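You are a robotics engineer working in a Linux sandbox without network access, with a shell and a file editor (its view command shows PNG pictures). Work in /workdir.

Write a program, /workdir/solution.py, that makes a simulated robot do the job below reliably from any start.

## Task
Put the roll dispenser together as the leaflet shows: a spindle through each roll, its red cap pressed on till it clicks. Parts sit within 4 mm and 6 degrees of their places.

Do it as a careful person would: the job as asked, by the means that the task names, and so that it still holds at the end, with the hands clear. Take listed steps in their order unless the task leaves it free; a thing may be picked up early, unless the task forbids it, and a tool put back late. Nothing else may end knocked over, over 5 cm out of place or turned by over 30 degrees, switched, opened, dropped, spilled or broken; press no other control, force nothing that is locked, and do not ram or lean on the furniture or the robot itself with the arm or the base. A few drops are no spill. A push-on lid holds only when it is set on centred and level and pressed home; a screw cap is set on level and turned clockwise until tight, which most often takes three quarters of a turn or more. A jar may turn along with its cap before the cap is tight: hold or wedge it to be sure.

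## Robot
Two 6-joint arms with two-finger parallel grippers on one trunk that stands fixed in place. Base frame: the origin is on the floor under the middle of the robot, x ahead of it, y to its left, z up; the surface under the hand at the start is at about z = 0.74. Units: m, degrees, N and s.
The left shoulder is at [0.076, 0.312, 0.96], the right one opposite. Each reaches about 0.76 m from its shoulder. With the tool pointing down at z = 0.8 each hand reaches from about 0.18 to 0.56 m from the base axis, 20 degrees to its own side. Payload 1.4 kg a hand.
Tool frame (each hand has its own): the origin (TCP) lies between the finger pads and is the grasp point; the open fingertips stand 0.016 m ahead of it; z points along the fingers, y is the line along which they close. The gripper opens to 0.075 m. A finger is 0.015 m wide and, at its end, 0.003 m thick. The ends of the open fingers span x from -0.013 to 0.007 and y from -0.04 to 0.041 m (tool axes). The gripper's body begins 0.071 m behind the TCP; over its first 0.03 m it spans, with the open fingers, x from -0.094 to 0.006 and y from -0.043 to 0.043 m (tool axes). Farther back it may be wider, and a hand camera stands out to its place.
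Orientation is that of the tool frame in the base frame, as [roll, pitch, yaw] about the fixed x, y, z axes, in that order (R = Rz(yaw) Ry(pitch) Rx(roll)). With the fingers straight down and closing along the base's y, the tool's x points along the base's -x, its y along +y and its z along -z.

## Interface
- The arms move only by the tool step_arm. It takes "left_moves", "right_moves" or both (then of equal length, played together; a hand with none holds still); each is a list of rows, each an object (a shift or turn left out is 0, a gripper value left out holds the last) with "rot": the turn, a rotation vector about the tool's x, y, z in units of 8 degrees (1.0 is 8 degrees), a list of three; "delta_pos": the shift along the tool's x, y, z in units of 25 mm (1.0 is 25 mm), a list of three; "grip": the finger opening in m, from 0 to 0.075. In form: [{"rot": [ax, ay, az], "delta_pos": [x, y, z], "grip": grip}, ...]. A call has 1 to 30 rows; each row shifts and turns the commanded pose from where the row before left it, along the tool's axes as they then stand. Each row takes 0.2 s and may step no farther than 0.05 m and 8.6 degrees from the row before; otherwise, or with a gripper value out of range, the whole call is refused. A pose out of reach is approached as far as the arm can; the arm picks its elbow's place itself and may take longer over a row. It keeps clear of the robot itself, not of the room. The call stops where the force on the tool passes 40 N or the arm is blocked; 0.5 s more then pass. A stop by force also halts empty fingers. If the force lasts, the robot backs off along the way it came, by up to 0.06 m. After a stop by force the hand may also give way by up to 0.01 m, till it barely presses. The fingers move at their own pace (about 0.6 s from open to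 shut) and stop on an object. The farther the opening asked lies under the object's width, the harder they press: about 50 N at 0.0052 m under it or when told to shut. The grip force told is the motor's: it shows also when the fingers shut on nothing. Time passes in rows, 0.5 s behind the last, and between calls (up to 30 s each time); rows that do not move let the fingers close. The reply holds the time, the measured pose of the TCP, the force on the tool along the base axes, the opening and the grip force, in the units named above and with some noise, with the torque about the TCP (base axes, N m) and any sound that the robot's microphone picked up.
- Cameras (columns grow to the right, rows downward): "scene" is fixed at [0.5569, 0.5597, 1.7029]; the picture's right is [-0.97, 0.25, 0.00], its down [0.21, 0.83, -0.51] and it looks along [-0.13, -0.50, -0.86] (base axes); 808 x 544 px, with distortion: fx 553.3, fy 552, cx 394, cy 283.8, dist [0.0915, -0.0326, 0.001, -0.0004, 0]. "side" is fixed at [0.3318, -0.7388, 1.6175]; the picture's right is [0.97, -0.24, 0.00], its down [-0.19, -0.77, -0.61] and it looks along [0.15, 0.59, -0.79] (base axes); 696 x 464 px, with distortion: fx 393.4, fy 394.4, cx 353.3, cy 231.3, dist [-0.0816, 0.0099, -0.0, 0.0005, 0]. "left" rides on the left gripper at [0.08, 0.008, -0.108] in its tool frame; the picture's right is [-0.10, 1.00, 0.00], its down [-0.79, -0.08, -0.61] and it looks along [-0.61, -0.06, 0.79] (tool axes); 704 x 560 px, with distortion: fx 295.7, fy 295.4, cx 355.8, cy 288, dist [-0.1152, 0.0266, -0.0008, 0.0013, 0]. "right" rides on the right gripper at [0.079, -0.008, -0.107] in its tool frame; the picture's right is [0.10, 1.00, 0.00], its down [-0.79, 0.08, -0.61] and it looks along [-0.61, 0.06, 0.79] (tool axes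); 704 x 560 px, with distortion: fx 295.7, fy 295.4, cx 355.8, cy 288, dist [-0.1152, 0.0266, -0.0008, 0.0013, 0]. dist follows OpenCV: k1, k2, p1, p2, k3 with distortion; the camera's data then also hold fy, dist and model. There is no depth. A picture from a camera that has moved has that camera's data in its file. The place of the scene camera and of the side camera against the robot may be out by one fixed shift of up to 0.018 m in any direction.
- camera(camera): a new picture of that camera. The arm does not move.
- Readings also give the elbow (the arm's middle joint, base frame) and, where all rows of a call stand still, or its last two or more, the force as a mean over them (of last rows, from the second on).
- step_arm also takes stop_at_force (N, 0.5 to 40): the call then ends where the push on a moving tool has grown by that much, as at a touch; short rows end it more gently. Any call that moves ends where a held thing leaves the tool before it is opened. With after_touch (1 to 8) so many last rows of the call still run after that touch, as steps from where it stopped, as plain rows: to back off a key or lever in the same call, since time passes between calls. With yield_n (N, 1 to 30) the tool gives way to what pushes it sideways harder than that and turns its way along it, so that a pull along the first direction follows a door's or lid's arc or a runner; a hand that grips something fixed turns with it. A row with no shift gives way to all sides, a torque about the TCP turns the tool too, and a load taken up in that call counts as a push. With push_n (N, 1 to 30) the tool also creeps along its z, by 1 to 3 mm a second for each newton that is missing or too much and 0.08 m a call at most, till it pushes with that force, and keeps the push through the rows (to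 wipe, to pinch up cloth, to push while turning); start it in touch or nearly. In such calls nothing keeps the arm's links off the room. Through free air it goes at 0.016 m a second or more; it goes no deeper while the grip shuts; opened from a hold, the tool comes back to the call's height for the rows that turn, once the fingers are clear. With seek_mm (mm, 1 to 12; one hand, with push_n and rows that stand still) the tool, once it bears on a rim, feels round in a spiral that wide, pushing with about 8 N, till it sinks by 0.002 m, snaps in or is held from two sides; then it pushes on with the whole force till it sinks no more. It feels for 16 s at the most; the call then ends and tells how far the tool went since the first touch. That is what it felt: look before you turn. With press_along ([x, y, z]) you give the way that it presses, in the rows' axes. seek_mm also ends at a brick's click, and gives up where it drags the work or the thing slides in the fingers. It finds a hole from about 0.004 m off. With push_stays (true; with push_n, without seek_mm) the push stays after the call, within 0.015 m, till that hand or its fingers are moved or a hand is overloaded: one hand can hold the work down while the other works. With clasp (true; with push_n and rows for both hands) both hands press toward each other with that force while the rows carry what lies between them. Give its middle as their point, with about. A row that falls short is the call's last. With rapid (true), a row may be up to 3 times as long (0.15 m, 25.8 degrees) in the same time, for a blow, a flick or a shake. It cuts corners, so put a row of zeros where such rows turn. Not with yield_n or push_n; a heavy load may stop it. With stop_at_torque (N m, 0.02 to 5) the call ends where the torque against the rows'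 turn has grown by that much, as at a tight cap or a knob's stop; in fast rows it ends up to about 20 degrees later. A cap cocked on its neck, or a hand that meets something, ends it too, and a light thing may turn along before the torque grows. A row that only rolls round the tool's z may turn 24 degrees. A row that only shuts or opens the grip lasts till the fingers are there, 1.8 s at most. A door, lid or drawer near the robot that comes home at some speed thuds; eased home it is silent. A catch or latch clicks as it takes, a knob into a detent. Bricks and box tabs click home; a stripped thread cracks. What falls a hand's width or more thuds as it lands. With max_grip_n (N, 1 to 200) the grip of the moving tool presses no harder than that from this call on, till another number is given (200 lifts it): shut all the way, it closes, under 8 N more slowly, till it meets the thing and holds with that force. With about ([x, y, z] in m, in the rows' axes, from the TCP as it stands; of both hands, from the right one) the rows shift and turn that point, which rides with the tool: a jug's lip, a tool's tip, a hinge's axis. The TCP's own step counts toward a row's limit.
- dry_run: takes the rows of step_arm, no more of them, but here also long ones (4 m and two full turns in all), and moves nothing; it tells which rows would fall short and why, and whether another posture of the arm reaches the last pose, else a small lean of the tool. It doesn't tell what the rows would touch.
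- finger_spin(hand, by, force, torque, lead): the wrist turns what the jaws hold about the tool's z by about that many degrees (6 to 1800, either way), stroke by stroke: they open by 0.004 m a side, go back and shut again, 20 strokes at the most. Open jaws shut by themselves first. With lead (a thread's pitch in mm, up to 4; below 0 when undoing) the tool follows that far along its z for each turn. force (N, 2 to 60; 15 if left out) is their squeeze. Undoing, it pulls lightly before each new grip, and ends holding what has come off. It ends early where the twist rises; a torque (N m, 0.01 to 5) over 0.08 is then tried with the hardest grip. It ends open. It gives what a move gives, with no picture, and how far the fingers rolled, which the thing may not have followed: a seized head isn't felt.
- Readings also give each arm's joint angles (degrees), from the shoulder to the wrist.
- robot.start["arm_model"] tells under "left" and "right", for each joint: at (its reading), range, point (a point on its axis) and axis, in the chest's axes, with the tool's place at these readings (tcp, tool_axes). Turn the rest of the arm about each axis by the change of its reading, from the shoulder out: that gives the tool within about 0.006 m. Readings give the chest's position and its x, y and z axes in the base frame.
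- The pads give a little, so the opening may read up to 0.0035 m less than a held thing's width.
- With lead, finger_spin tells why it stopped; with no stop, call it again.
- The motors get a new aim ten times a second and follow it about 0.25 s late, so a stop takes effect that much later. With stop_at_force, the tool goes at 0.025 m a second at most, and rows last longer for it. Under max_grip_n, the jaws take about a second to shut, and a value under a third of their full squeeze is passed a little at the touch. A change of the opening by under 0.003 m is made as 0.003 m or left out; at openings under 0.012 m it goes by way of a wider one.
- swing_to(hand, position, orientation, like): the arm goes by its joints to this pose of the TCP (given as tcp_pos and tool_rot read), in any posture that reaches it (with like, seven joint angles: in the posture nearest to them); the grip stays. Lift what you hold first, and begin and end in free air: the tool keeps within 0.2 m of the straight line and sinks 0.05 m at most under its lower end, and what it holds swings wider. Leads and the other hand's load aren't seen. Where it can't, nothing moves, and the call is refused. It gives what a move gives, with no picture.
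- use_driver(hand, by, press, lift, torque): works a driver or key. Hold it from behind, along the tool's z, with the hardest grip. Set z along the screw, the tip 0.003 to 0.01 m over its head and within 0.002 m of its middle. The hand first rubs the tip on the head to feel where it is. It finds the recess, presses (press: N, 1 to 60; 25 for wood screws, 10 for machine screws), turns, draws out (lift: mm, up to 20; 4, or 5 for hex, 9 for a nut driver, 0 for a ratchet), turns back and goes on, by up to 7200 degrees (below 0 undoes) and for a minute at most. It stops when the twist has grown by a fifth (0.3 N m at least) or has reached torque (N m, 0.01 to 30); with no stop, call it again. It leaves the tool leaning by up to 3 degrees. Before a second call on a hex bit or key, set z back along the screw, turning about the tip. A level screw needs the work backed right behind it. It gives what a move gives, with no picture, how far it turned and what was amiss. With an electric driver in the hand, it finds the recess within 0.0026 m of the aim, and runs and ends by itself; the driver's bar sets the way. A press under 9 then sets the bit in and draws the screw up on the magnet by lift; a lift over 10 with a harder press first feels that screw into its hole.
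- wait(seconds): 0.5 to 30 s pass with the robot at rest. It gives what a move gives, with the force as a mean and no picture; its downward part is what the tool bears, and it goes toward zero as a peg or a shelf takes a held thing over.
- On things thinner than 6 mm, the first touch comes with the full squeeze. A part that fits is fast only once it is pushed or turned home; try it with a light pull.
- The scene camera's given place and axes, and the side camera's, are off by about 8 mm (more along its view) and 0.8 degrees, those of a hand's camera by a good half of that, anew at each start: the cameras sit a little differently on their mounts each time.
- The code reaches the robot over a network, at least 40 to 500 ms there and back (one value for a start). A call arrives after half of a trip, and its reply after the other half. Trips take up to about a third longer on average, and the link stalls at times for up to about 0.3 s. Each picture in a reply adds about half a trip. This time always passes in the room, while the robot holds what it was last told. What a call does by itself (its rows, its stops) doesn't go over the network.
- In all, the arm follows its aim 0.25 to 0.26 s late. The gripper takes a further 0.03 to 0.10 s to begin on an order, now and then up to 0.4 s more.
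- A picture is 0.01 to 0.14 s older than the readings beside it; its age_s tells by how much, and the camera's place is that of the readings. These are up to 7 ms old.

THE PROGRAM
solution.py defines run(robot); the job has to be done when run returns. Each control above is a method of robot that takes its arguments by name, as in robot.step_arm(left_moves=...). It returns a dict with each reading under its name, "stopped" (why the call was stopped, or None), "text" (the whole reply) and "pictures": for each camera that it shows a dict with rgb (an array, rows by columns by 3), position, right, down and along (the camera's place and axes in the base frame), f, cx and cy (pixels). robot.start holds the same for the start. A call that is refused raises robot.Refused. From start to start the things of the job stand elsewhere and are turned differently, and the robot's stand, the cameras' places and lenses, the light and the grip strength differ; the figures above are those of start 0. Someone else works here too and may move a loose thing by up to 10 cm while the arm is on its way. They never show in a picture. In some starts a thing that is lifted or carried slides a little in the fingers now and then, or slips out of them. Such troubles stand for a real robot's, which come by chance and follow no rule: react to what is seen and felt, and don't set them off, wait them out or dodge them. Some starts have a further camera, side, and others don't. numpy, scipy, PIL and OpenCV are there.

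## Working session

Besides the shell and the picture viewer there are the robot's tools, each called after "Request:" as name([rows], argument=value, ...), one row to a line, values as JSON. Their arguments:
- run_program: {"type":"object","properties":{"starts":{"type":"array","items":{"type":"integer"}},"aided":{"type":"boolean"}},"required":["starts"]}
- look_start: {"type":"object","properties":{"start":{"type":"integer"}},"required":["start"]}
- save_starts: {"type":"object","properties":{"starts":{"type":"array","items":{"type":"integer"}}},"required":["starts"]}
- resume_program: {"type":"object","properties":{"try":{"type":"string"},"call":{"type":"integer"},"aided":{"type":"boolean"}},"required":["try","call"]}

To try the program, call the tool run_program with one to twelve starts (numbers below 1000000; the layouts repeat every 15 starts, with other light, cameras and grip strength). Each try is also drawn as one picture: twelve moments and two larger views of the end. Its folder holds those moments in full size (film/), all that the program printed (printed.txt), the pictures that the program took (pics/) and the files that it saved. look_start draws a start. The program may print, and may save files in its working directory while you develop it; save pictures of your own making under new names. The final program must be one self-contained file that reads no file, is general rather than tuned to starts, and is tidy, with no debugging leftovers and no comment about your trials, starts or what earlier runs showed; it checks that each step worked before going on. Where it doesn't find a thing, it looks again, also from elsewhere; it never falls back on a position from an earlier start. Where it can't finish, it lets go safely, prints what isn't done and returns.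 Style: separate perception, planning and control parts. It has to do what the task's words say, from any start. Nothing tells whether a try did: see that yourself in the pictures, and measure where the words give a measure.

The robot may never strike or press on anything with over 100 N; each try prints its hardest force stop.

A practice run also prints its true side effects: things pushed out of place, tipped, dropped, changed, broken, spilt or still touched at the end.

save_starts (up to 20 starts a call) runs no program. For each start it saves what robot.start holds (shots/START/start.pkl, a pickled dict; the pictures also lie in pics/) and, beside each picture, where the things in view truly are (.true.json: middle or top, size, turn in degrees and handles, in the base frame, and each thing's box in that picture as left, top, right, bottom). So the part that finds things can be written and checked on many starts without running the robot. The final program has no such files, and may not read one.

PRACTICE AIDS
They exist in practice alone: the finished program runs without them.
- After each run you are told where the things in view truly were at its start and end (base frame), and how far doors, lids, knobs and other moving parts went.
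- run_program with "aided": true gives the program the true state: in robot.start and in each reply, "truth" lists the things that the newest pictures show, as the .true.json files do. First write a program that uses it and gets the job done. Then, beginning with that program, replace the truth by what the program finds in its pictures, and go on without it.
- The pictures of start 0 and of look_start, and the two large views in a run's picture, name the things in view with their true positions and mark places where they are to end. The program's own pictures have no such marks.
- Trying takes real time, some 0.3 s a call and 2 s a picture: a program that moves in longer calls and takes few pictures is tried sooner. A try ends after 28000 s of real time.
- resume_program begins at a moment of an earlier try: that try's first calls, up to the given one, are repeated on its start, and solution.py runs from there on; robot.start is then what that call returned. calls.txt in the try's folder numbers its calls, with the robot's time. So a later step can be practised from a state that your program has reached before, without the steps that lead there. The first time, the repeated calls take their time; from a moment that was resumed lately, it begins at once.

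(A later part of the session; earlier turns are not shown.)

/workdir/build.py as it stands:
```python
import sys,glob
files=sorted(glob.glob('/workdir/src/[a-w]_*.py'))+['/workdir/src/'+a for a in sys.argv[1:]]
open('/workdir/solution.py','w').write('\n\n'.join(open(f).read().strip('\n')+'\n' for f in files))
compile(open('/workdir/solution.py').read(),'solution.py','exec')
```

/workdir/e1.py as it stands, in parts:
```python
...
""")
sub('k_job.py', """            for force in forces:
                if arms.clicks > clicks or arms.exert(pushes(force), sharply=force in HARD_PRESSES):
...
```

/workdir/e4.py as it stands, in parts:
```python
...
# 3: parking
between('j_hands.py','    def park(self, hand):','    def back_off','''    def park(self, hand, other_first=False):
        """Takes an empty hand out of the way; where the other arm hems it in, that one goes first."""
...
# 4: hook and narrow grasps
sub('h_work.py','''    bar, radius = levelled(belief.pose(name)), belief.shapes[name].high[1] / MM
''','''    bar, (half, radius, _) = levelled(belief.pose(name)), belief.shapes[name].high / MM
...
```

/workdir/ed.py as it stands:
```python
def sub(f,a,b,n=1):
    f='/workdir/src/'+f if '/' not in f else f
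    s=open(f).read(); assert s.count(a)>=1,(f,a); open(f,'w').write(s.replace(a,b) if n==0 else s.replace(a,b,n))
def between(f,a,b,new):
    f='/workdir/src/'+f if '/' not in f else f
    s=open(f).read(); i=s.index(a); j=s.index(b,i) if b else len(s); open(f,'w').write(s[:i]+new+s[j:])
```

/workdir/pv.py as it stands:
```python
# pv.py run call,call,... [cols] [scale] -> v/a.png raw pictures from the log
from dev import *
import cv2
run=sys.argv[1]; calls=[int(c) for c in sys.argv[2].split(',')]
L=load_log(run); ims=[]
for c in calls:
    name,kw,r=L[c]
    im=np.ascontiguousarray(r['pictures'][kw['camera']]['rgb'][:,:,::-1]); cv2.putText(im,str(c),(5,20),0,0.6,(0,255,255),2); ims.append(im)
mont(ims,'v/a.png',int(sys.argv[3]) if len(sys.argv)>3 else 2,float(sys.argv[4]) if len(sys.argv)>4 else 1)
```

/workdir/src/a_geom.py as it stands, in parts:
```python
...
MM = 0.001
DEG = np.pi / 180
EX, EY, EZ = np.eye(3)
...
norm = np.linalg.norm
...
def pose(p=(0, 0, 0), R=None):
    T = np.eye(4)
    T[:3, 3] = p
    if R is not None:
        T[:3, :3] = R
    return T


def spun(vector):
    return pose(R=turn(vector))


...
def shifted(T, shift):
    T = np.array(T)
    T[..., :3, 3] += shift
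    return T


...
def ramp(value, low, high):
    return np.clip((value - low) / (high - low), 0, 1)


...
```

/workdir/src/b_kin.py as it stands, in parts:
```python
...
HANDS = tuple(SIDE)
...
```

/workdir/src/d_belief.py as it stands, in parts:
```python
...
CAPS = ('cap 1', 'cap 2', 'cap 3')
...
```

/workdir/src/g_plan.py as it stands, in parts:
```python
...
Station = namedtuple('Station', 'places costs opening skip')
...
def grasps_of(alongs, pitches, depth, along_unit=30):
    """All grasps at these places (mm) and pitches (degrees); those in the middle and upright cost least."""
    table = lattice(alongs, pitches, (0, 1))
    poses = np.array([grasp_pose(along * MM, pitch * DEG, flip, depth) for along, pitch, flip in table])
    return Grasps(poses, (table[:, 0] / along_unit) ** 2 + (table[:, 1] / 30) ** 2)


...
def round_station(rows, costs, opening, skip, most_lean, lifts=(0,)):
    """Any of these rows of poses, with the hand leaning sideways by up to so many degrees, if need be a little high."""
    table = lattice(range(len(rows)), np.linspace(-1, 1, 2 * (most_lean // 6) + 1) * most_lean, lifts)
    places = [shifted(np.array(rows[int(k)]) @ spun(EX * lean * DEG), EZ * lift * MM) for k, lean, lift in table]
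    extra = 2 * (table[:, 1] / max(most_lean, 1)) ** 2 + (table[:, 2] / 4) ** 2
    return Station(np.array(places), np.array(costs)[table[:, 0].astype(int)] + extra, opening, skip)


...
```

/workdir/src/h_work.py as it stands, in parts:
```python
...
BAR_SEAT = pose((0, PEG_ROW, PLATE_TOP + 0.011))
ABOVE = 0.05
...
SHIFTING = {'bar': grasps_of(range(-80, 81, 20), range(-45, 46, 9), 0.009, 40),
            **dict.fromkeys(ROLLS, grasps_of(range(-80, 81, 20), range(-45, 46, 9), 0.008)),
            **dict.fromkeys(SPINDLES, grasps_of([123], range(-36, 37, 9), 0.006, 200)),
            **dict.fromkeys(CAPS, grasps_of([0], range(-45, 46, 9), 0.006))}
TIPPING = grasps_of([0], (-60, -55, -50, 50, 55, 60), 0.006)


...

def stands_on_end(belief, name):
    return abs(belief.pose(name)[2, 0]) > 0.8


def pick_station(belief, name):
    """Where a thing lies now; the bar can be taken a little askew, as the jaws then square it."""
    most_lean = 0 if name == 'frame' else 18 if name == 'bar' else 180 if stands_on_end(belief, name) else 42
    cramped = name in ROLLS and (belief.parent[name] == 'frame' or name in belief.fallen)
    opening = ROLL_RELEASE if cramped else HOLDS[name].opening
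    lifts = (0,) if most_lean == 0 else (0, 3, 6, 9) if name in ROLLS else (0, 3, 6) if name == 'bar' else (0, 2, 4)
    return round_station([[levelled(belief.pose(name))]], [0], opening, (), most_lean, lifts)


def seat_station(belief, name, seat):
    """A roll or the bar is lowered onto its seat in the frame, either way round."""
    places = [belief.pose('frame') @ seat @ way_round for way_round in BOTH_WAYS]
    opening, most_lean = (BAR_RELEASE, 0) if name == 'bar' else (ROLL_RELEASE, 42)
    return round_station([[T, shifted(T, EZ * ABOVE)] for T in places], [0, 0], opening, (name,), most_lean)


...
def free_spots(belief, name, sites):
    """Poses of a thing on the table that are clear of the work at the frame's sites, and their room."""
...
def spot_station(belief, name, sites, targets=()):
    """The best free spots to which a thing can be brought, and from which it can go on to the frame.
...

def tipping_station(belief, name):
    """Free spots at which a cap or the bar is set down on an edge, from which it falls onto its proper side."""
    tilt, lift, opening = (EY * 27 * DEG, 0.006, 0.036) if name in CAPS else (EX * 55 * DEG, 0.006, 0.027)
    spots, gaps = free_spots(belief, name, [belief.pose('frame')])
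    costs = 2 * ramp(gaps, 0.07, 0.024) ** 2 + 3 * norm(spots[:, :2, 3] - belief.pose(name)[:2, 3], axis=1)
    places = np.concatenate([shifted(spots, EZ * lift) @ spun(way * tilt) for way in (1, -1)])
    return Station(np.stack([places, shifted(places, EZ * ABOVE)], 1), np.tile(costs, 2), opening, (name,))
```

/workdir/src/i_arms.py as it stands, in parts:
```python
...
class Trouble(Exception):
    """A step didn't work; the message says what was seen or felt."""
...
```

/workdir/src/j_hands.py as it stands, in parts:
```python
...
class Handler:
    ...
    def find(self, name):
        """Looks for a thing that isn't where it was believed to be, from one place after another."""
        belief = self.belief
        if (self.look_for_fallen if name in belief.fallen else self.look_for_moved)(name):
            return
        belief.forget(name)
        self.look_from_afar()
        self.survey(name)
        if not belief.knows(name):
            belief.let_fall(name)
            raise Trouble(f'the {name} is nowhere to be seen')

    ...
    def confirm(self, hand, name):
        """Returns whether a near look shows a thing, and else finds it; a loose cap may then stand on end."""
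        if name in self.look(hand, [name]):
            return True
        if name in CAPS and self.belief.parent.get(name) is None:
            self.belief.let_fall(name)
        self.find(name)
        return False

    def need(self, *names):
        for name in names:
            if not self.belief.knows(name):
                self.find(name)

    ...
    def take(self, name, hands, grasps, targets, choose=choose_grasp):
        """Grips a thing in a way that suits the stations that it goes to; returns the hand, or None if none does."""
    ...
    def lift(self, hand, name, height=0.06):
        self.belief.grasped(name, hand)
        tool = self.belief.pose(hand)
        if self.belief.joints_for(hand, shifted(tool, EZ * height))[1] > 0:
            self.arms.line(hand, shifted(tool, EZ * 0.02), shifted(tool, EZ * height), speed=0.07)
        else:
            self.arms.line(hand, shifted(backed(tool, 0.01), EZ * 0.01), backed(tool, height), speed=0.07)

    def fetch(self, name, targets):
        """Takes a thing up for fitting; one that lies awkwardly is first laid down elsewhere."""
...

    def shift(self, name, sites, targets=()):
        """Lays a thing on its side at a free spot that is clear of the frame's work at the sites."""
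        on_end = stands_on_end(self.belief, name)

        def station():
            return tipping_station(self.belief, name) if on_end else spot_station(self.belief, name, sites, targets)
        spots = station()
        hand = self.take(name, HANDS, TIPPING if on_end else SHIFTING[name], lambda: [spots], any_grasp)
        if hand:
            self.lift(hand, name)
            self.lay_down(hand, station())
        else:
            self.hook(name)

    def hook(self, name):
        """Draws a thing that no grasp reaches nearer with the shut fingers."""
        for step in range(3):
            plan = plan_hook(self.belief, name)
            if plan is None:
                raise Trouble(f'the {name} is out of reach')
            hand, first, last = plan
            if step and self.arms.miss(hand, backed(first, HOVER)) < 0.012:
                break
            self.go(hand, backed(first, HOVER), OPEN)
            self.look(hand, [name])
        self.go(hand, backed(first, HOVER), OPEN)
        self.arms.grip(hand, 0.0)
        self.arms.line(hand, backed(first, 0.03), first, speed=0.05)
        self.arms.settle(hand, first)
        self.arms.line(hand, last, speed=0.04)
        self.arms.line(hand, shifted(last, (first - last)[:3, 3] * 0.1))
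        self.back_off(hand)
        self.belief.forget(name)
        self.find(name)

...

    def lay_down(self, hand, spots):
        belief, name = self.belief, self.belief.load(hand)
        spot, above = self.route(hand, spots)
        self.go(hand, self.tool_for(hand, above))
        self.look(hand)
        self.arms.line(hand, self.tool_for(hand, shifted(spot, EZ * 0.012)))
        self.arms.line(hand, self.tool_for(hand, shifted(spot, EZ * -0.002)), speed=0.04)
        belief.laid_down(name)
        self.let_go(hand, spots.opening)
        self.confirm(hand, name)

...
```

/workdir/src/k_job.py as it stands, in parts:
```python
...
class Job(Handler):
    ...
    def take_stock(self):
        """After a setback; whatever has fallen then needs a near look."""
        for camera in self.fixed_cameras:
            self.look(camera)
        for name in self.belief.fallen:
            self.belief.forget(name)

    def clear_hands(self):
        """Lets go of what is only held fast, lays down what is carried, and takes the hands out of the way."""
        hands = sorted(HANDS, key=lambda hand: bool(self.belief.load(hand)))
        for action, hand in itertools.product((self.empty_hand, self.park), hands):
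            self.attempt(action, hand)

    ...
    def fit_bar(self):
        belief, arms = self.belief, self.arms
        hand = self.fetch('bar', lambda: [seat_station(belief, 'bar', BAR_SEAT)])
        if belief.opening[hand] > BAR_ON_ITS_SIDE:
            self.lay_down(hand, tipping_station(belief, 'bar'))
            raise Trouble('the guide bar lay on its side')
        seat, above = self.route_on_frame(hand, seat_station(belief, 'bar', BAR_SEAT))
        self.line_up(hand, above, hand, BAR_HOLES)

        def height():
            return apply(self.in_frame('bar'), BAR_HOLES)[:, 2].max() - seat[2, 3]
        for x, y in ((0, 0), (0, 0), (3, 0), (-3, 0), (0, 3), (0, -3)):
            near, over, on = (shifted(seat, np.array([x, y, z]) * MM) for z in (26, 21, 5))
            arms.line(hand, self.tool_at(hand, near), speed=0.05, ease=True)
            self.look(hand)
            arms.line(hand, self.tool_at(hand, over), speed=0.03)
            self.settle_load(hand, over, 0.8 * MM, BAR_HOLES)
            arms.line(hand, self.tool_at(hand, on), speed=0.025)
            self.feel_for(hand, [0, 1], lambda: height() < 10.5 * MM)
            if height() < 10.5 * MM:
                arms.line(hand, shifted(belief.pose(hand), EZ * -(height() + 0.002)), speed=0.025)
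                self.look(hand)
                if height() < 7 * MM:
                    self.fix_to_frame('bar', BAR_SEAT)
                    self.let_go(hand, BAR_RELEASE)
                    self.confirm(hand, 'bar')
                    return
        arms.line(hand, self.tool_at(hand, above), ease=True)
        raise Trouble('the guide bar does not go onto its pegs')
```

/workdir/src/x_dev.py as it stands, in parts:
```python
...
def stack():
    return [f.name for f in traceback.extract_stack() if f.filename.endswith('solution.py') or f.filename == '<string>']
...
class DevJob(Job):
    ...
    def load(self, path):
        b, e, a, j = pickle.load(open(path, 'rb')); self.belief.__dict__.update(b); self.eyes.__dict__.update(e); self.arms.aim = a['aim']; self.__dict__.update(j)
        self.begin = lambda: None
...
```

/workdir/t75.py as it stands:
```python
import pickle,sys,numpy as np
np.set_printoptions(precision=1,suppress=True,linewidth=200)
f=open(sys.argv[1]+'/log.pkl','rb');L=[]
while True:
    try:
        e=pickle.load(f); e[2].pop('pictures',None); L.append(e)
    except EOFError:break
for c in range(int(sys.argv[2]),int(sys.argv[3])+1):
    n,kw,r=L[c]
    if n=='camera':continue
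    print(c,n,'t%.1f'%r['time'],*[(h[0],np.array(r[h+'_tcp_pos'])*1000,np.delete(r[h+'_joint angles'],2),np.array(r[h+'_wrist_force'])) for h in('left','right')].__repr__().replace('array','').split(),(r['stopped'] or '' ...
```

```bash
cd /workdir && grep -n "stands_on_end\|TIPPING\|tipping_station\|ON_SIDE\|BAR_ON_ITS" src/*.py fake.py && cat > e9.py <<'E'
from ed import *
sub('h_work.py', '''TIPPING = grasps_of([0], (-60, -55, -50, 50, 55, 60), 0.006)
''', '''# A cap on end and the bar on its side are set down aslant, so that they topple as the fingers open. The bar is
# held by its very top and pressed onto its edge, for it would roll back over a fingertip that is in between.
Tipping = namedtuple('Tipping', 'grasps tilt opening press')
TIPPING = {'bar': Tipping(grasps_of((-25, 0, 25), range(-27, 28, 9), 0.017), EX * 61 * DEG, 0.026, 0.008),
           **dict.fromkeys(CAPS, Tipping(grasps_of([0], (-60, -55, -50, 50, 55, 60), 0.006), EY * 27 * DEG, 0.036, 0.002))}
''')
sub('h_work.py', '''def stands_on_end(belief, name):
    return abs(belief.pose(name)[2, 0]) > 0.8
''', '''def is_upset(belief, name):
    """Whether a cap stands on end, or the bar lies on its side."""
    return name in TIPPING and belief.parent[name] is None and abs(belief.pose(name)[2, int(name == 'bar')]) > 0.75
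''')
sub('h_work.py', "180 if stands_on_end(belief, name) else 42", "180 if is_upset(belief, name) else 42")
sub('h_work.py', '''    """A roll or the bar is lowered onto its seat in the frame, either way round."""''',
 '''    """A roll or the bar is lowered onto its seat in the frame, either way round, unless it is upset."""''')
sub('h_work.py', '''    return round_station([[T, shifted(T, EZ * ABOVE)] for T in places], [0, 0], opening, (name,), most_lean)
''', '''    costs = np.full(2, np.inf if is_upset(belief, name) else 0)
    return round_station([[T, shifted(T, EZ * ABOVE)] for T in places], costs, opening, (name,), most_lean)
''')
between('h_work.py', 'def tipping_station(belief, name):', "    return Station(np.stack([places", '''def tipping_station(belief, name):
    """Free spots at which an upset thing is set down on an edge."""
    _, tilt, opening, _ = TIPPING[name]
    spots, gaps = free_spots(belief, name, [belief.pose('frame')])
    costs = 2 * ramp(gaps, 0.07, 0.024) ** 2 + 3 * norm(spots[:, :2, 3] - belief.pose(name)[:2, 3], axis=1)
    places = np.concatenate([shifted(spots, EZ * 0.006) @ spun(way * tilt) for way in (1, -1)])
''')
between('j_hands.py', '    def shift(self, name, sites, targets=()):', '    def hook(self, name):', '''    def shift(self, name, sites, targets=()):
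        """Lays a thing down properly at a free spot that is clear of the frame's work at the sites."""
        belief, tipping = self.belief, TIPPING.get(name)
        if is_upset(belief, name) and self.carry(name, tipping.grasps, lambda: tipping_station(belief, name), tipping.press):
            return
        if not self.carry(name, SHIFTING[name], lambda: spot_station(belief, name, sites, targets)):
            self.hook(name)

    def carry(self, name, grasps, station, press=0.002):
        """Takes a thing to one of the station's spots; returns whether a grasp allowed for that."""
        spots = station()
        hand = self.take(name, HANDS, grasps, lambda: [spots], any_grasp)
        if hand:
            self.lift(hand, name)
            self.lay_down(hand, station(), press)
        return bool(hand)

''')
sub('j_hands.py', "    def lay_down(self, hand, spots):", "    def lay_down(self, hand, spots, press=0.002):")
sub('j_hands.py', "shifted(spot, EZ * -0.002)), speed=0.04)", "shifted(spot, EZ * -press)), speed=0.04)")
sub('j_hands.py', '''and else finds it; a loose cap may then stand on end."""''', '''and else finds it; a loose cap or bar may then be upset."""''')
sub('j_hands.py', "        if name in CAPS and self.belief.parent.get(name) is None:", "        if name in TIPPING and self.belief.parent.get(name) is None:")
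sub('k_job.py', '''            self.lay_down(hand, tipping_station(belief, 'bar'))
            raise Trouble('the guide bar lay on its side')''', '''            raise Trouble('the guide bar was taken by the wrong faces')''')
E
python3 e9.py; cat ed.py; sed -n '/^def tipping_station/,$p' src/h_work.py; awk 'length>120{print FILENAME": "FNR}' src/[a-w]*.py
```

```text
src/f_eyes.py:10:ENDS, ON_SIDE = ((-0.1, 0, 0), (0.1, 0, 0)), spun(EX * np.pi / 2)
src/f_eyes.py:461:        places += [T @ ON_SIDE for T in places if thing == 'bar']
src/h_work.py:39:TIPPING = grasps_of([0], (-60, -55, -50, 50, 55, 60), 0.006)
src/h_work.py:54:def stands_on_end(belief, name):
src/h_work.py:60:    most_lean = 0 if name == 'frame' else 18 if name == 'bar' else 180 if stands_on_end(belief, name) else 42
src/h_work.py:334:def tipping_station(belief, name):
src/j_hands.py:241:        on_end = stands_on_end(self.belief, name)
src/j_hands.py:244:            return tipping_station(self.belief, name) if on_end else spot_station(self.belief, name, sites, targets)
src/j_hands.py:246:        hand = self.take(name, HANDS, TIPPING if on_end else SHIFTING[name], lambda: [spots], any_grasp)
src/k_job.py:14:BAR_ON_ITS_SIDE = 0.0204
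src/k_job.py:472:        if belief.opening[hand] > BAR_ON_ITS_SIDE:
src/k_job.py:473:            self.lay_down(hand, tipping_station(belief, 'bar'))
src/z_exp155.py:17:            print('width %.1f' % (w / MM), 'SIDE' if w > BAR_ON_ITS_SIDE else 'UP', 'expected', on_side, 'call', job.robot.calls)
src/z_exp155.py:18:            if (w > BAR_ON_ITS_SIDE) != on_side:
def sub(f,a,b,n=1):
    f='/workdir/src/'+f if '/' not in f else f
    s=open(f).read(); assert s.count(a)>=1,(f,a); open(f,'w').write(s.replace(a,b) if n==0 else s.replace(a,b,n))
def between(f,a,b,new):
    f='/workdir/src/'+f if '/' not in f else f
    s=open(f).read(); i=s.index(a); j=s.index(b,i) if b else len(s); open(f,'w').write(s[:i]+new+s[j:])
def tipping_station(belief, name):
    """Free spots at which an upset thing is set down on an edge."""
    _, tilt, opening, _ = TIPPING[name]
    spots, gaps = free_spots(belief, name, [belief.pose('frame')])
    costs = 2 * ramp(gaps, 0.07, 0.024) ** 2 + 3 * norm(spots[:, :2, 3] - belief.pose(name)[:2, 3], axis=1)
    places = np.concatenate([shifted(spots, EZ * 0.006) @ spun(way * tilt) for way in (1, -1)])
    return Station(np.stack([places, shifted(places, EZ * ABOVE)], 1), np.tile(costs, 2), opening, (name,))
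src/h_work.py: 43
src/j_hands.py: 242
```

```bash
cd /workdir && python3 - <<'E'
from ed import *
sub('h_work.py', '''TIPPING = {'bar': Tipping(grasps_of((-25, 0, 25), range(-27, 28, 9), 0.017), EX * 61 * DEG, 0.026, 0.008),
           **dict.fromkeys(CAPS, Tipping(grasps_of([0], (-60, -55, -50, 50, 55, 60), 0.006), EY * 27 * DEG, 0.036, 0.002))}
''','''CAP_TIPPING = Tipping(grasps_of([0], (-60, -55, -50, 50, 55, 60), 0.006), EY * 27 * DEG, 0.036, 0.002)
TIPPING = {'bar': Tipping(grasps_of((-25, 0, 25), range(-27, 28, 9), 0.017), EX * 61 * DEG, 0.026, 0.008),
           **dict.fromkeys(CAPS, CAP_TIPPING)}
''')
sub('j_hands.py','''        belief, tipping = self.belief, TIPPING.get(name)
        if is_upset(belief, name) and self.carry(name, tipping.grasps, lambda: tipping_station(belief, name), tipping.press):
            return
''','''        belief = self.belief
        if is_upset(belief, name):
            if self.carry(name, TIPPING[name].grasps, lambda: tipping_station(belief, name), TIPPING[name].press):
                return
''')
E
cat > src/z_exp155.py <<'E'
def run(robot):
    job = DevJob(robot); job.load('/workdir/runs/036_start155/step396.pkl')
    belief, arms = job.belief, job.arms
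    lay_down = job.lay_down
    def counted(hand, spots, press=0.002):
        lay_down(hand, spots, press)
        print('   laid down press', press, 'upset now', is_upset(belief, 'bar'), 'call', job.robot.calls)
    job.lay_down = counted
    for k in range(9):
        try:
            job.need('bar')
            print('round', k, 'upset', is_upset(belief, 'bar'), 'call', job.robot.calls)
            hand = job.fetch('bar', lambda: [seat_station(belief, 'bar', BAR_SEAT)])
            print('fetched with', hand, '%.1f' % (belief.opening[hand] / MM), 'call', job.robot.calls)
            job.lay_down(hand, spot_station(belief, 'bar', [belief.pose('frame')]))
            job.carry('bar', TIPPING['bar'].grasps, lambda: tipping_station(belief, 'bar'), 0.007)
        except Trouble as t:
            print('trouble', t, job.robot.calls); job.clear_hands(); job.take_stock()
E
python3 build.py x_dev.py z_exp155.py
```

```text
(no output)
```

Request:
resume_program(try="036_start155", call=396, aided=true)

```text
start 155: the program ran to its end; ended at 1537 s after 456 calls; force stops 0; side effects: none; picture: runs/038_start155/film.png
truly, at the start (base frame, m): dispenser frame middle [0.359, -0.227, 0.769], turned 93.0 degrees; baking paper refill middle [0.553, -0.114, 0.762], turned -92.0 degrees; cling film refill middle [0.62, -0.061, 0.762], turned -91.0 degrees; food bag refill middle [0.466, 0.202, 0.762], turned -178.0 degrees; spindle middle [0.351, -0.517, 0.761], turned -24.0 degrees; spindle middle [0.406, -0.541, 0.761], turned -24.0 degrees; spindle middle [0.461, -0.566, 0.761], turned -24.0 degrees; guide bar middle [0.542, -0.806, 0.751], turned 177.0 degrees; end cap middle [0.345, 0.057, 0.754], turned -23.0 degrees; end cap middle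 [0.445, 0.137, 0.754], turned 17.0 degrees; end cap middle [0.571, 0.088, 0.754], turned -6.0 degrees; red label screen middle [0.457, 0.475, 0.746], turned -85.0 degrees; spindle rest middle [0.41, -0.531, 0.752], turned -114.0 degrees; yellow label screen middle [0.542, 0.497, 0.746], turned -93.0 degrees
truly, at the end (base frame, m): dispenser frame middle [0.343, -0.179, 0.769], turned -77.0 degrees; baking paper refill middle [0.3, -0.19, 0.776], turned 103.0 degrees; cling film refill middle [0.359, -0.175, 0.776], turned 103.0 degrees; food bag refill middle [0.418, -0.16, 0.776], turned 103.0 degrees; spindle middle [0.302, -0.193, 0.776], turned -167.0 degrees; spindle middle [0.36, -0.179, 0.776], turned 13.0 degrees; spindle middle [0.418, -0.166, 0.776], turned -167.0 degrees; guide bar middle [0.362, 0.126, 0.75], turned 1.0 degrees; end cap middle [0.389, -0.038, 0.776], turned 13.0 degrees; end cap middle [0.272, -0.065, 0.776], turned 13.0 degrees; end cap middle [0.33, -0.052, 0.776], turned 13.0 degrees; spindle rest middle [0.411, -0.531, 0.752], turned -114.0 degrees; red label screen middle [0.457, 0.475, 0.746], turned -85.0 degrees
round 0 upset True call 0
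   laid down press 0.008 upset now False call 13
fetched with right 19.1 call 21
   laid down press 0.002 upset now False call 28
   laid down press 0.007 upset now False call 42
round 1 upset False call 42
   laid down press 0.008 upset now False call 70
fetched with right 19.5 call 77
   laid down press 0.002 upset now False call 84
   laid down press 0.007 upset now False call 98
round 2 upset False call 98
   laid down press 0.008 upset now False call 121
fetched with right 19.1 call 131
   laid down press 0.002 upset now False call 138
   laid down press 0.007 upset now False call 152
round 3 upset False call 152
   laid down press 0.008 upset now False call 177
fetched with right 19.1 call 184
   laid down press 0.002 upset now False call 191
   laid down press 0.007 upset now False call 205
round 4 upset False call 205
   laid down press 0.008 upset now False call 228
fetched with right 19.1 call 235
   laid down press 0.002 upset now False call 242
   laid down press 0.007 upset now False call 256
round 5 upset False call 256
   laid down press 0.008 upset now False call 279
fetched with right 19.1 call 286
   laid down press 0.002 upset now False call 293
   laid down press 0.007 upset now False call 307
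round 6 upset False call 307
   laid down press 0.008 upset now False call 330
fetched with right 19.1 call 340
   laid down press 0.002 upset now False call 347
   laid down press 0.007 upset now False call 363
round 7 upset False call 363
   laid down press 0.008 upset now False call 386
trouble the bar is no longer in the right hand 395
round 8 upset True call 404
   laid down press 0.008 upset now False call 418
fetched with right 19.1 call 426
   laid down press 0.002 upset now False call 433
   laid down press 0.007 upset now True call 456
```

```bash
cd /workdir && awk '$1>=378 && $1<=404' runs/038_start155/trace.txt | cut -c1-200
```

```text
  378 t1393 take>close_in>grip L n1 at[370  92 766] F[-1  1  0] w21.1 lead[0 0 0 0 0 0] push0   
  379 t1395 carry>lift>line L n5 at[370  93 824] F[ 0  0 -1] w21.1 lead[0 0 0 0 0 0] push0 on frame [-282.6   -7.1   66.7] [-244.6  168.9   68.1]  
  380 t1397 lay_down>go>travel L n9 at[372 104 816] F[ 0 -1  0] w21.1 lead[ 0  1 -1  1 -1 -1] push0 on frame [-279.    -5.7   67.2] [-242.2  170.5   68.1]  
381 LOOK left by lay_down 0.8s frame:5,-3,0/-1 green:5,-5,0/0 brown:5,-3,0/-1 bar:7,-2,1/-1 c1:6,-3,0/-1 c2:6,-3,0/0 c3:6,-4,0/-1
  382 t1400 counted>lay_down>line L n3 at[370 103 775] F[-2  1 -1] w21.1 lead[ 0  1 -1  0 -1  0] push0 on frame [-281.5   -7.    27.3] [-241.4  168.5   28.9]  
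  383 t1401 counted>lay_down>line L n3 at[369  99 761] F[0 0 3] w21.1 lead[ 0  1 -1  1  0 -1] push0 on frame [-278.3   -9.6   15. ] [-238.4  165.9   13.1]  
  384 t1403 lay_down>let_go>grip L n1 at[369  99 761] F[0 1 3] w25.7 lead[ 0  1  0  0  1 -1] push0   
  385 t1405 let_go>back_off>line L n6 at[367 158 790] F[ 0 -1 -1] w26.1 lead[ 0  1 -1  2 -1 -2] push0   
386 LOOK left by confirm 0.7s frame:(348,-182,740/-78) brown:(305,-193,776/-78) bar:(368,92,751/1) c1:(336,-56,776/-78) c2:(278,-68,776/-77) c3:(395,-42,776/-78)
  387 t1409 park>retire>travel L n10 at[268 417 971] F[-1  1 -1] w26.1 lead[ 0  1 -1  0  0 -1] push0   
  388 t1413 approach>go>travel R n17 at[352  94 830] F[2 4 0] w36.3 lead[0 0 0 0 0 0] push0   
389 LOOK right by confirm 0.7s frame:(348,-182,740/-78) green:(423,-165,776/-77) white:(364,-178,776/-77) bar:(369,92,751/0) c1:(336,-55,776/-78) c2:(278,-68,776/-77) c3:(395,-42,776/-78)
  390 t1416 close_in>descend>line R n3 at[361  93 796] F[-1 -1  1] w36.3 lead[-1  1 -1  0  0  0] push0   
  391 t1417 descend>settle>line R n1 at[364  92 792] F[-1 -1  1] w36.3 lead[0 1 0 0 0 1] push0   
  392 t1418 close_in>descend>line R n3 at[367  91 764] F[0 1 1] w36.3 lead[ 0  1 -1  0  0  1] push0   
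  393 t1419 take>close_in>grip R n1 at[368  90 763] F[-2 -2  3] w19.1 lead[ 0  1 -1  0  0  0] push0   
  395 t1422 fetch>lift>line R n5 at[368  90 815] F[2 3 0] w0.0 lead[0 0 0 0 0 0] push0   
  396 t1424 attempt>empty_hand>exert L n1 at[269 418 972] F[ 0  0 -1] w26.1 lead[ 0  1  0  0  0 -1] push0   
  397 t1424 attempt>empty_hand>exert R n1 at[368  90 815] F[2 2 0] w0.0 lead[0 0 0 0 0 0] push0   
  398 t1429 park>retire>travel R n17 at[ 272 -422  972] F[1 1 0] w0.0 lead[0 0 1 0 0 0] push0   
399 LOOK scene by take_stock 1.2s frame:5,-3,0/-1 rest:0,-6,0/0 green:5,-5,0/0 white:5,-4,0/-1 brown:5,-3,0/-1 s1:4,-3,0/179 s2:5,-4,0/-1 s3:6,-4,1/179 c2:6,-3,0/0
400 LOOK side by take_stock 0.7s frame:5,-3,0/-1 rest:0,-6,0/0 green:5,-5,0/0 white:5,-3,0/-1 brown:5,-3,0/-1 bar:10,-1,1/0 c1:6,-3,0/-1 c2:5,-3,0/0 c3:6,-4,0/-1
401 LOOK scene by look_from_afar 0.8s frame:5,-3,0/-1 rest:0,-6,0/0 green:5,-5,0/0 white:5,-4,0/-1 brown:5,-3,0/-1 s1:4,-3,0/179 s2:5,-4,0/-1 s3:6,-4,1/179 c1:6,-3,0/-1 c2:5,-3,0/0
402 LOOK side by look_from_afar 1.0s frame:5,-3,0/0 rest:0,-6,0/0 green:5,-5,0/0 white:5,-3,0/-1 brown:5,-3,0/-1 bar:10,-1,1/-1 c1:6,-3,0/-1 c2:5,-3,0/0 c3:6,-4,0/-1
  403 t1438 look_at>go>travel L n15 at[ 373  177 1001] F[-1  1 -1] w74.9 lead[ 0  0  0  0  0 -1] push0   
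404 LOOK left by look_at 6.7s bar:8,-3,0/0
```

```bash
cd /workdir && awk '($1>=180 && $1<=200) || ($1>=350 && $1<=380)' runs/036_start154/trace.txt | cut -c1-220; grep -n TROUBLE runs/036_start154/trace.txt
```

```text
  180 t304 close_in>descend>line R n3 at[ 362 -179  784] F[0 0 1] w53.0 lead[0 1 0 0 0 0] push0   
  181 t306 take>close_in>grip R n1 at[ 362 -180  784] F[-2 -2  1] w43.7 lead[ 0  1  0  0 -1  0] push0   
  182 t307 method>adjust>line R n2 at[ 362 -183  784] F[2 3 4] w43.7 lead[ 0  1  0  0 -1  0] push0 on frame [-92.9  17.7  35.6] [87.1 17.1 35.4]  
  183 t308 adjust>settle>line R n1 at[ 361 -185  784] F[3 3 2] w43.7 lead[0 1 0 0 0 0] push0 on frame [-89.6  16.9  35.6] [90.4 16.6 35.4]  
  184 t309 leave>let_go>grip R n1 at[ 360 -186  785] F[0 0 0] w53.7 lead[0 1 0 0 0 0] push0   
  185 t311 let_go>back_off>line R n5 at[ 361 -186  853] F[ 0  0 -1] w53.7 lead[ 0  0  0 -1  0  0] push0   
186 LOOK right by confirm 0.5s frame:-1,-5,0/0 green:0,-4,-1/0 white:0,-4,-1/-1 brown:0,-4,-1/0 s2:-1,-5,0/1
  187 t317 approach>go>travel R n23 at[ 508 -653  822] F[-3  4  1] w43.7 lead[ 0  1 -1  0  0  0] push0   
188 LOOK right by confirm 0.2s rest:0,-6,0/0 s3:0,-7,0/0
  189 t319 close_in>descend>line R n3 at[ 534 -660  794] F[-4  3  0] w43.7 lead[ 0  0  0  0 -1  0] push0   
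  190 t321 close_in>descend>line R n3 at[ 551 -663  772] F[-4  4  1] w43.7 lead[ 0  0  0  1 -1  0] push0   
  191 t322 descend>settle>line R n1 at[ 549 -662  770] F[-2  4  0] w43.7 lead[ 0  0  0  0 -1  0] push0   
  192 t323 take>close_in>grip R n1 at[ 549 -662  769] F[-3  3  1] w27.0 lead[ 0  0  0  0 -1  0] push0   
  193 t325 fetch>lift>line R n5 at[ 549 -662  825] F[ 0  0 -2] w27.0 lead[ 0 -1  1 -1 -1  0] push0   
  194 t326 attempt>empty_hand>exert L n1 at[271 420 968] F[ 1  0 -1] w74.7 lead[0 0 0 0 0 0] push0   
  195 t327 attempt>empty_hand>exert R n1 at[ 549 -662  825] F[ 0  0 -1] w27.0 lead[ 0 -1  1 -1 -1  0] push0   
  196 t331 lay_down>go>travel R n12 at[ 551 -247  816] F[ 6  0 -2] w27.0 lead[ 1  0  0  0 -1 -1] push0 on frame [-233.   156.4   59.6] [  4.  213.5  67. ]  
197 LOOK right by lay_down 0.8s frame:-1,-5,0/0 rest:0,-6,0/0 green:0,-4,-1/0 bar:-1,-6,0/0
  198 t333 empty_hand>lay_down>line R n3 at[ 548 -242  780] F[0 0 1] w27.0 lead[0 1 0 0 0 0] push0 on frame [-237.6  153.8   21.1] [ -0.3 209.5  30.7]  
  199 t334 empty_hand>lay_down>line R n3 at[ 550 -243  761] F[1 0 4] w27.0 lead[0 1 0 0 0 0] push0 on frame [-237.4  156.4    4.1] [  0.2 211.3  12.4]  
  200 t336 lay_down>let_go>grip R n1 at[ 549 -243  760] F[-1 -2  0] w44.0 lead[ 0  1 -1  0  0  0] push0   
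  350 t556 let_go>back_off>line R n5 at[ 323 -338  843] F[1 0 0] w41.8 lead[ 0  0  0  0 -1  0] push0   
351 LOOK left by confirm 0.8s frame:-1,-4,1/0 rest:0,-6,0/0 green:-1,-3,1/-1 white:-1,-3,1/0 brown:-1,-4,0/0 bar:-1,-6,-1/0 c1:-1,-3,0/0 c2:-1,-3,0/0 c3:-1,-4,-1/0
  352 t560 approach>go>travel R n9 at[ 276 -559  824] F[-2  3  0] w35.7 lead[ 0  0  0 -1 -1  0] push0   
353 LOOK right by confirm 0.2s rest:0,-6,0/0 bar:-1,-6,0/0
  354 t561 close_in>descend>line R n3 at[ 285 -569  791] F[-1  1  1] w35.7 lead[ 0  0  0 -1 -1  0] push0   
  355 t563 close_in>descend>line R n3 at[ 287 -578  763] F[0 2 1] w35.7 lead[ 0  0  0  0 -1  0] push0   
  356 t564 take>close_in>grip R n1 at[ 288 -579  762] F[-1  2 -1] w19.2 lead[ 0  0  0  0 -1  0] push0   
  357 t566 fetch>lift>line R n5 at[ 288 -579  820] F[ 0  0 -1] w19.2 lead[ 0  0  0  0 -1  0] push0   
  358 t570 park>retire>travel L n15 at[272 420 968] F[1 1 1] w42.0 lead[0 0 0 1 0 0] push0   
  359 t574 line_up>go>travel R n19 at[ 259 -165  832] F[-2 -1 -2] w19.2 lead[0 1 0 0 0 0] push0 on frame [-89.3 -85.2  78.9] [ 90.7 -87.1  78.9]  
360 LOOK right by line_up 0.6s frame:-1,-4,1/0 green:-1,-2,1/-1 white:-1,-2,1/0 brown:-1,-3,0/0 bar:-1,0,0/0
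  361 t576 settle_load>settle>line R n1 at[ 256 -166  827] F[0 1 1] w19.2 lead[ 0  1  0 -1  0  0] push0 on frame [-91.  -89.   74.3] [ 89.  -88.2  74.9]  
  362 t577 method>fit_bar>line R n3 at[ 257 -166  807] F[1 0 0] w19.2 lead[ 0  1  0 -1  0  0] push0 on frame [-90.6 -87.9  55.1] [ 89.4 -88.3  54.4]  
363 LOOK right by fit_bar 0.5s frame:-1,-4,1/0 green:-1,-3,1/-1 white:-1,-3,1/-1 brown:-1,-3,1/0 bar:0,0,0/1
  364 t579 method>fit_bar>line R n2 at[ 255 -166  797] F[0 1 1] w19.2 lead[0 1 0 0 0 0] push0 on frame [-90.9 -90.5  45.5] [ 89.1 -89.7  44.1]  
  365 t580 settle_load>settle>line R n1 at[ 256 -165  797] F[ 0  0 -1] w19.2 lead[0 1 0 0 0 0] push0 on frame [-91.7 -88.5  44.5] [ 88.3 -88.5  44.3]  
  366 t581 settle_load>settle>line R n1 at[ 256 -167  797] F[ 2  0 -1] w19.2 lead[0 1 0 0 0 0] push0 on frame [-90.3 -88.1  44.3] [ 89.7 -88.7  44.3]  
  367 t582 settle_load>settle>line R n1 at[ 256 -166  797] F[ 1  2 -2] w19.2 lead[0 1 0 0 0 0] push0 on frame [-90.5 -88.6  45. ] [ 89.5 -89.   45.1]  
  369 t586 method>fit_bar>line R n4 at[ 254 -168  793] F[ 0  0 -1] w19.2 lead[0 0 0 0 0 0] push0 on frame [-88.5 -90.3  40.7] [ 91.5 -90.9  41.4]  
  370 t587 attempt>empty_hand>exert L n1 at[272 420 968] F[ 0 -2  0] w42.0 lead[0 0 0 1 0 0] push0   
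  371 t588 attempt>empty_hand>exert R n1 at[ 254 -168  793] F[1 0 0] w19.2 lead[0 0 0 0 0 0] push0 on frame [-88.4 -90.4  40.7] [ 91.6 -91.   41.4]  
  372 t592 lay_down>go>travel R n14 at[359  55 808] F[-2 -4  1] w19.2 lead[ 0  0 -1 -1 -1  0] push0 on frame [-256.2   53.1   52.9] [-213.4 -121.7   57.1]  
373 LOOK right by lay_down 0.6s frame:-1,-4,1/0 green:-1,-4,1/0 white:-1,-4,1/-1 brown:-1,-3,1/0 bar:-2,-3,0/0 c1:-1,-3,0/-1 c2:-1,-3,0/0 c3:-1,-3,-1/0
  374 t595 empty_hand>lay_down>line R n3 at[366  61 773] F[ 3  2 -1] w19.2 lead[ 0  0 -1  0  0  0] push0 on frame [-261.7   55.4   19.7] [-220.1 -119.7   19.6]  
  375 t596 empty_hand>lay_down>line R n2 at[368  61 762] F[-3 -4  1] w19.2 lead[0 0 0 0 0 0] push0 on frame [-262.3   58.1    9.3] [-221.4 -117.2    8.5]  
  376 t597 lay_down>let_go>grip R n1 at[368  62 763] F[0 0 1] w36.2 lead[ 0  0  0 -1  0  0] push0   
  377 t599 let_go>back_off>line R n5 at[345  60 818] F[ 1  1 -1] w36.2 lead[ 0 -1  0  0  0  0] push0   
378 LOOK right by confirm 0.5s frame:-1,-4,1/0 green:-1,-4,1/0 white:-1,-4,1/-1 brown:-1,-2,0/0 bar:-2,-3,0/0 c1:-1,-3,0/0 c2:-1,-3,0/0 c3:-1,-4,-1/0
  379 t604 park>retire>travel R n15 at[ 271 -420  971] F[ 2 -1  1] w36.2 lead[-1  0  0  0  1  1] push0   
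380 LOOK scene by take_stock 0.3s frame:-1,-5,1/0 rest:0,-6,0/0 green:-1,-5,0/0 brown:0,-4,0/0 bar:-1,-4,0/0 s1:1,-4,1/0 s2:0,-5,1/0 s3:-2,-5,0/0
204:TROUBLE Trouble('the left hand finds no place to watch from') ['attempt', 'method', 'fit_spindle', 'thread', 'aim_spindle']
410:TROUBLE Trouble('a move was stopped in row 4 (right hand): the force on the tool passed its limit at 49 N (the readings are from after the stop); the commanded pose is now the measured one') ['attempt', 'method', 'fit_bar', 'line']
```

```bash
cd /workdir && python3 t75.py runs/036_start154 364 370 | cut -c1-250; python3 pv.py 036_start154 360,363,373 3 0.9; cat src/b_kin.py; sed -n '410,440p' runs/036_start154/trace.txt | cut -c1-200
```

```text
364 step_arm t579.4 [('l', ([271.2, 424.4, 968. ]), ([-25.6, 1.4, 105.8, 71.2, 91.4, -22.6]), ([0.7, 1.1, 0.2])), ('r', ([ 250.3, -162.2, 796.7]), ([ 30. , 4.3, 146.5, 16.4, 71.8, -41.6]), ([0.1, 1. , 1. ]))]  
365 step_arm t580.4 [('l', ([271.2, 424.4, 968. ]), ([-25.6, 1.4, 105.8, 71.2, 91.4, -22.6]), ([ 1.1, -0.2, 0.6])), ('r', ([ 252. , -161.7, 796.3]), ([ 30. , 5. , 145.6, 16.8, 72. , -41.4]), ([-0.5, -0.4, -0.7]))]  
366 step_arm t581.3 [('l', ([271.2, 424.4, 968. ]), ([-25.6, 1.4, 105.8, 71.2, 91.4, -22.6]), ([ 1.2, -0.3, 0.8])), ('r', ([ 251.8, -163. , 796.2]), ([ 29.7, 4.9, 145.8, 16.9, 72. , -41.4]), ([ 2.5, 0.5, -1.2]))]  
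367 step_arm t582.3 [('l', ([271.2, 424.4, 968. ]), ([-25.6, 1.4, 105.8, 71.2, 91.4, -22.6]), ([ 1.5, -0.6, 0.1])), ('r', ([ 251.4, -162.7, 796.9]), ([ 29.9, 4.6, 145.8, 17. , 72. , -41.4]), ([ 1.4, 1.6, -2.4]))]  
368 step_arm t584.5 [('l', ([271.3, 424.4, 967.9]), ([-25.6, 1.4, 105.8, 71.2, 91.3, -22.6]), ([0.2, 0.3, 0.4])), ('r', ([ 249.5, -163.9, 792.3]), ([ 29.8, 5.5, 146.3, 16.1, 71.9, -41.5]), ([1.2, 2.2, 5.4]))] stopped in row 4 (right hand): the force 
369 wait t586.2 [('l', ([271.3, 424.4, 967.9]), ([-25.6, 1.4, 105.8, 71.2, 91.4, -22.6]), ([0.7, 0.4, 0.5])), ('r', ([ 249.2, -164. , 793. ]), ([ 29.8, 5.4, 146.3, 16.3, 71.9, -41.5]), ([ 0.5, -0.2, -0.8]))]  
370 step_arm t587.2 [('l', ([271.3, 424.4, 967.9]), ([-25.6, 1.4, 105.8, 71.2, 91.4, -22.6]), ([ 0.4, -1.5, -0.2])), ('r', ([ 249.2, -164. , 793. ]), ([ 29.8, 5.4, 146.3, 16.3, 71.9, -41.5]), ([ 0.5, 0.8, -0.9]))]  
# ======================================================================================
# Kinematics
# ======================================================================================
SIDE = {'left': 1.0, 'right': -1.0}
HANDS = tuple(SIDE)
OTHER = {'left': 'right', 'right': 'left'}
SHOULDER_OFFSET, UPPER_ARM, FOREARM, WRIST_DROP = 0.02, 0.264, (0.245, 0.06), 0.074
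ELBOW_KINK = np.arctan2(FOREARM[1], FOREARM[0])
WRIST_IN_TOOL = np.array([-0.044, 0.0, -0.1663])
TOOL_DOWN = np.diag([-1.0, 1.0, -1.0])
JOINT_LOW = np.array([-110, -60, 2, -88, -88, -118]) * DEG
JOINT_HIGH = np.array([110, 118, 175, 88, 88, 118]) * DEG
JOINT_STIFFNESS = np.array([200.0, 200.0, 200.0, 11.0, 11.0, 11.0])
ARM_RADIUS, OPEN = 0.045, 0.075


def shoulder(hand):
    return np.array([0.06, 0.3 * SIDE[hand], 0.96])


def chain(q):
    """The tool's pose, and a point on and the direction of each joint's axis, seen from the shoulder."""
    R = turn(EZ * q[0])
    pitch_axis = R[:, 1]
    points = [np.zeros(3), R[:, 0] * SHOULDER_OFFSET]
    R = R @ turn(EY * q[1])
    points.append(points[-1] + R[:, 2] * UPPER_ARM)
    R = R @ turn(EY * (q[2] - np.pi / 2))
    points.append(points[-1] + R[:, 0] * FOREARM[0] + R[:, 2] * FOREARM[1])
    R = R @ turn(EY * (q[3] - np.pi / 2))
    wrist, yaw_axis = points[-1] - R[:, 2] * WRIST_DROP, R[:, 0]
    R = R @ turn(EX * q[4])
    roll_axis = R[:, 2]
    R = R @ turn(EZ * q[5]) @ TOOL_DOWN
    axes = [EZ, pitch_axis, pitch_axis, pitch_axis, yaw_axis, roll_axis]
    return pose(wrist - R @ WRIST_IN_TOOL, R), np.array(points + [wrist, wrist]), np.array(axes)


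def solve_joints(T):
    """Joint angles for one pose or a stack of poses seen from the shoulder (elbow straight if too far)."""
    R = T[..., :3, :3]
    w = T[..., :3, 3] + R @ WRIST_IN_TOOL
    q1 = np.arctan2(w[..., 1], w[..., 0])
    out = np.stack([np.cos(q1), np.sin(q1), 0 * q1], -1)
    up = -R[..., :, 2]
    q5 = np.arcsin(np.clip(-(up * np.cross(EZ, out)).sum(-1), -1, 1))
    lean = np.arctan2((up * out).sum(-1), up[..., 2])
    yaw_axis = out * np.cos(lean)[..., None] - EZ * np.sin(lean)[..., None]
    q6 = np.arctan2((-R[..., :, 0] * np.cross(up, yaw_axis)).sum(-1), (-R[..., :, 0] * yaw_axis).sum(-1))
    r = np.hypot(w[..., 0], w[..., 1]) - SHOULDER_OFFSET + WRIST_DROP * np.sin(lean)
    z = w[..., 2] + WRIST_DROP * np.cos(lean)
    fore = np.hypot(*FOREARM)
    bend = np.arccos(np.clip((r * r + z * z - UPPER_ARM ** 2 - fore ** 2) / (2 * UPPER_ARM * fore), -1, 1))
    q2 = np.arctan2(r, z) - np.arctan2(fore * np.sin(bend), UPPER_ARM + fore * np.cos(bend))
    q3 = bend + ELBOW_KINK
    return np.stack([q1, q2, q3, lean + np.pi - q2 - q3, q5, q6], -1)


def joint_room(q):
    """How far the joints stay from their limits and the elbow from being straight."""
    return np.minimum(np.minimum(q - JOINT_LOW, JOINT_HIGH - q).min(-1), (q[..., 2] - ELBOW_KINK - 14 * DEG) / 2)


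def mount_gap(tools):
    """Roughly how far the hand stays, at each of the poses, from the platform and the arms' feet."""
    corners = np.array([(104, 0, -116), (0, 45, -85), (0, -45, -85), (-94, 45, -85), (-94, -45, -85), (-44, 0, -166)])
    x, y, z = np.moveaxis(tools[..., :3, :3] @ corners.T * MM + tools[..., :3, 3:], -2, 0)
    gaps = np.maximum(np.minimum(np.maximum(x - 0.17, z - 0.86), x - 0.11), np.abs(y) - 0.44)
    return (gaps - (0, 0, 0, 0, 0, 0.04)).min(-1)


def arm_balls(points):
    """Centres of balls that cover an arm down to its wrist."""
    return np.vstack([np.linspace(a, b, count) for a, b, count in zip(points[1:], points[2:], (6, 6, 3))])


def tool_turn(azimuth=0.0, lean=0.0, spin=0.0):
    """Fingers down, spun about their axis, then leant outward along the given azimuth."""
    return turn(EZ * azimuth) @ turn(EY * -lean) @ turn(EZ * spin) @ TOOL_DOWN


TROUBLE Trouble('a move was stopped in row 4 (right hand): the force on the tool passed its limit at 49 N (the readings are from after the stop); the commanded pose is now the measured one') ['attempt
  370 t587 attempt>empty_hand>exert L n1 at[272 420 968] F[ 0 -2  0] w42.0 lead[0 0 0 1 0 0] push0   
  371 t588 attempt>empty_hand>exert R n1 at[ 254 -168  793] F[1 0 0] w19.2 lead[0 0 0 0 0 0] push0 on frame [-88.4 -90.4  40.7] [ 91.6 -91.   41.4]  
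  372 t592 lay_down>go>travel R n14 at[359  55 808] F[-2 -4  1] w19.2 lead[ 0  0 -1 -1 -1  0] push0 on frame [-256.2   53.1   52.9] [-213.4 -121.7   57.1]  
373 LOOK right by lay_down 0.6s frame:-1,-4,1/0 green:-1,-4,1/0 white:-1,-4,1/-1 brown:-1,-3,1/0 bar:-2,-3,0/0 c1:-1,-3,0/-1 c2:-1,-3,0/0 c3:-1,-3,-1/0
  374 t595 empty_hand>lay_down>line R n3 at[366  61 773] F[ 3  2 -1] w19.2 lead[ 0  0 -1  0  0  0] push0 on frame [-261.7   55.4   19.7] [-220.1 -119.7   19.6]  
  375 t596 empty_hand>lay_down>line R n2 at[368  61 762] F[-3 -4  1] w19.2 lead[0 0 0 0 0 0] push0 on frame [-262.3   58.1    9.3] [-221.4 -117.2    8.5]  
  376 t597 lay_down>let_go>grip R n1 at[368  62 763] F[0 0 1] w36.2 lead[ 0  0  0 -1  0  0] push0   
  377 t599 let_go>back_off>line R n5 at[345  60 818] F[ 1  1 -1] w36.2 lead[ 0 -1  0  0  0  0] push0   
378 LOOK right by confirm 0.5s frame:-1,-4,1/0 green:-1,-4,1/0 white:-1,-4,1/-1 brown:-1,-2,0/0 bar:-2,-3,0/0 c1:-1,-3,0/0 c2:-1,-3,0/0 c3:-1,-4,-1/0
  379 t604 park>retire>travel R n15 at[ 271 -420  971] F[ 2 -1  1] w36.2 lead[-1  0  0  0  1  1] push0   
380 LOOK scene by take_stock 0.3s frame:-1,-5,1/0 rest:0,-6,0/0 green:-1,-5,0/0 brown:0,-4,0/0 bar:-1,-4,0/0 s1:1,-4,1/0 s2:0,-5,1/0 s3:-2,-5,0/0
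381 LOOK side by take_stock 0.4s frame:-1,-4,1/0 rest:0,-7,0/0 green:0,-4,0/0 white:-1,-4,0/-1 brown:0,-4,0/0 bar:-1,-4,0/0 c1:0,-4,-1/0 c2:0,-4,-1/0 c3:0,-4,-1/0
==== fit_bar() after call 381 t604
  382 t608 approach>go>travel L n12 at[348  63 824] F[ 1 -1  0] w36.0 lead[0 0 0 0 1 1] push0   
383 LOOK left by confirm 0.6s frame:-1,-4,1/0 rest:0,-7,0/0 green:-1,-4,0/0 white:-1,-4,0/-1 brown:-1,-5,0/0 bar:-1,-4,0/0 c1:0,-3,-1/0 c2:0,-4,-1/0 c3:0,-4,-1/0
  384 t610 close_in>descend>line L n3 at[359  62 790] F[-2  1  0] w36.0 lead[0 0 0 0 0 0] push0   
  385 t612 close_in>descend>line L n3 at[368  63 763] F[-2  2  1] w36.0 lead[0 0 0 0 0 0] push0   
  386 t613 take>close_in>grip L n1 at[368  62 763] F[-1  1  1] w19.2 lead[0 0 0 0 0 0] push0   
  387 t615 fetch>lift>line L n5 at[368  63 818] F[ 1  0 -2] w19.2 lead[ 0 -1  0  1  0  0] push0 on frame [-264.5   57.4   64.6] [-222.5 -117.6   64.9]  
  388 t619 line_up>go>travel L n15 at[ 257 -155  830] F[ 0 -2  0] w19.2 lead[ 0  0 -1  1  0  0] push0 on frame [ 88.5 -91.2  77.9] [-91.5 -91.2  77.1]  
389 LOOK left by line_up 0.6s frame:-1,-4,1/0 rest:0,-7,0/0 green:0,-5,0/0 white:-1,-4,0/0 brown:-1,-5,0/0 bar:-1,-4,0/-1
  390 t621 settle_load>settle>line L n1 at[ 259 -159  826] F[-2  3 -1] w19.2 lead[ 0  0 -1  1  0  0] push0 on frame [ 91.1 -88.4  73.9] [-88.9 -87.9  73.5]  
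  391 t622 settle_load>settle>line L n1 at[ 258 -157  826] F[ 2 -1  0] w19.2 lead[ 0  0 -1  1  0  0] push0 on frame [ 89.4 -88.9  72.8] [-90.6 -88.6  73. ]  
  392 t623 method>fit_bar>line L n3 at[ 257 -156  802] F[-1  0  1] w19.2 lead[ 0  0 -1  1  0  0] push0 on frame [ 88.8 -90.9  49.3] [-91.2 -90.4  49.3]  
393 LOOK left by fit_bar 0.6s frame:-1,-4,1/0 rest:0,-7,0/0 green:-1,-4,0/1 white:-1,-4,0/0 brown:-1,-5,0/0 bar:0,-5,-1/-1
  394 t625 method>fit_bar>line L n1 at[ 259 -156  796] F[-2  3 -1] w19.2 lead[ 0  1 -1  1  0  0] push0 on frame [ 89.  -88.8  43.2] [-91.  -88.4  43.1]  
  395 t626 settle_load>settle>line L n1 at[ 258 -158  797] F[ 0  1 -1] w19.2 lead[ 0  0 -1  1  0  1] push0 on frame [ 91.1 -88.7  44.7] [-88.9 -87.9  44.1]  
  396 t627 settle_load>settle>line L n1 at[ 258 -158  798] F[ 0  0 -1] w19.2 lead[ 0  0 -1  1  0  1] push0 on frame [ 91.  -88.4  44.9] [-89.  -88.5  44.3]  
  397 t628 settle_load>settle>line L n1 at[ 258 -158  799] F[ 1 -1 -1] w19.2 lead[ 0  0 -1  1  0  0] push0 on frame [ 91.2 -88.1  45.8] [-88.8 -88.9  45.9]  
  398 t629 method>fit_bar>line L n4 at[ 258 -157  785] F[ 0 -1  0] w19.2 lead[ 0  0 -1  1  0  0] push0 on frame [ 90.5 -88.6  32.3] [-89.5 -89.3  31.8]  
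```

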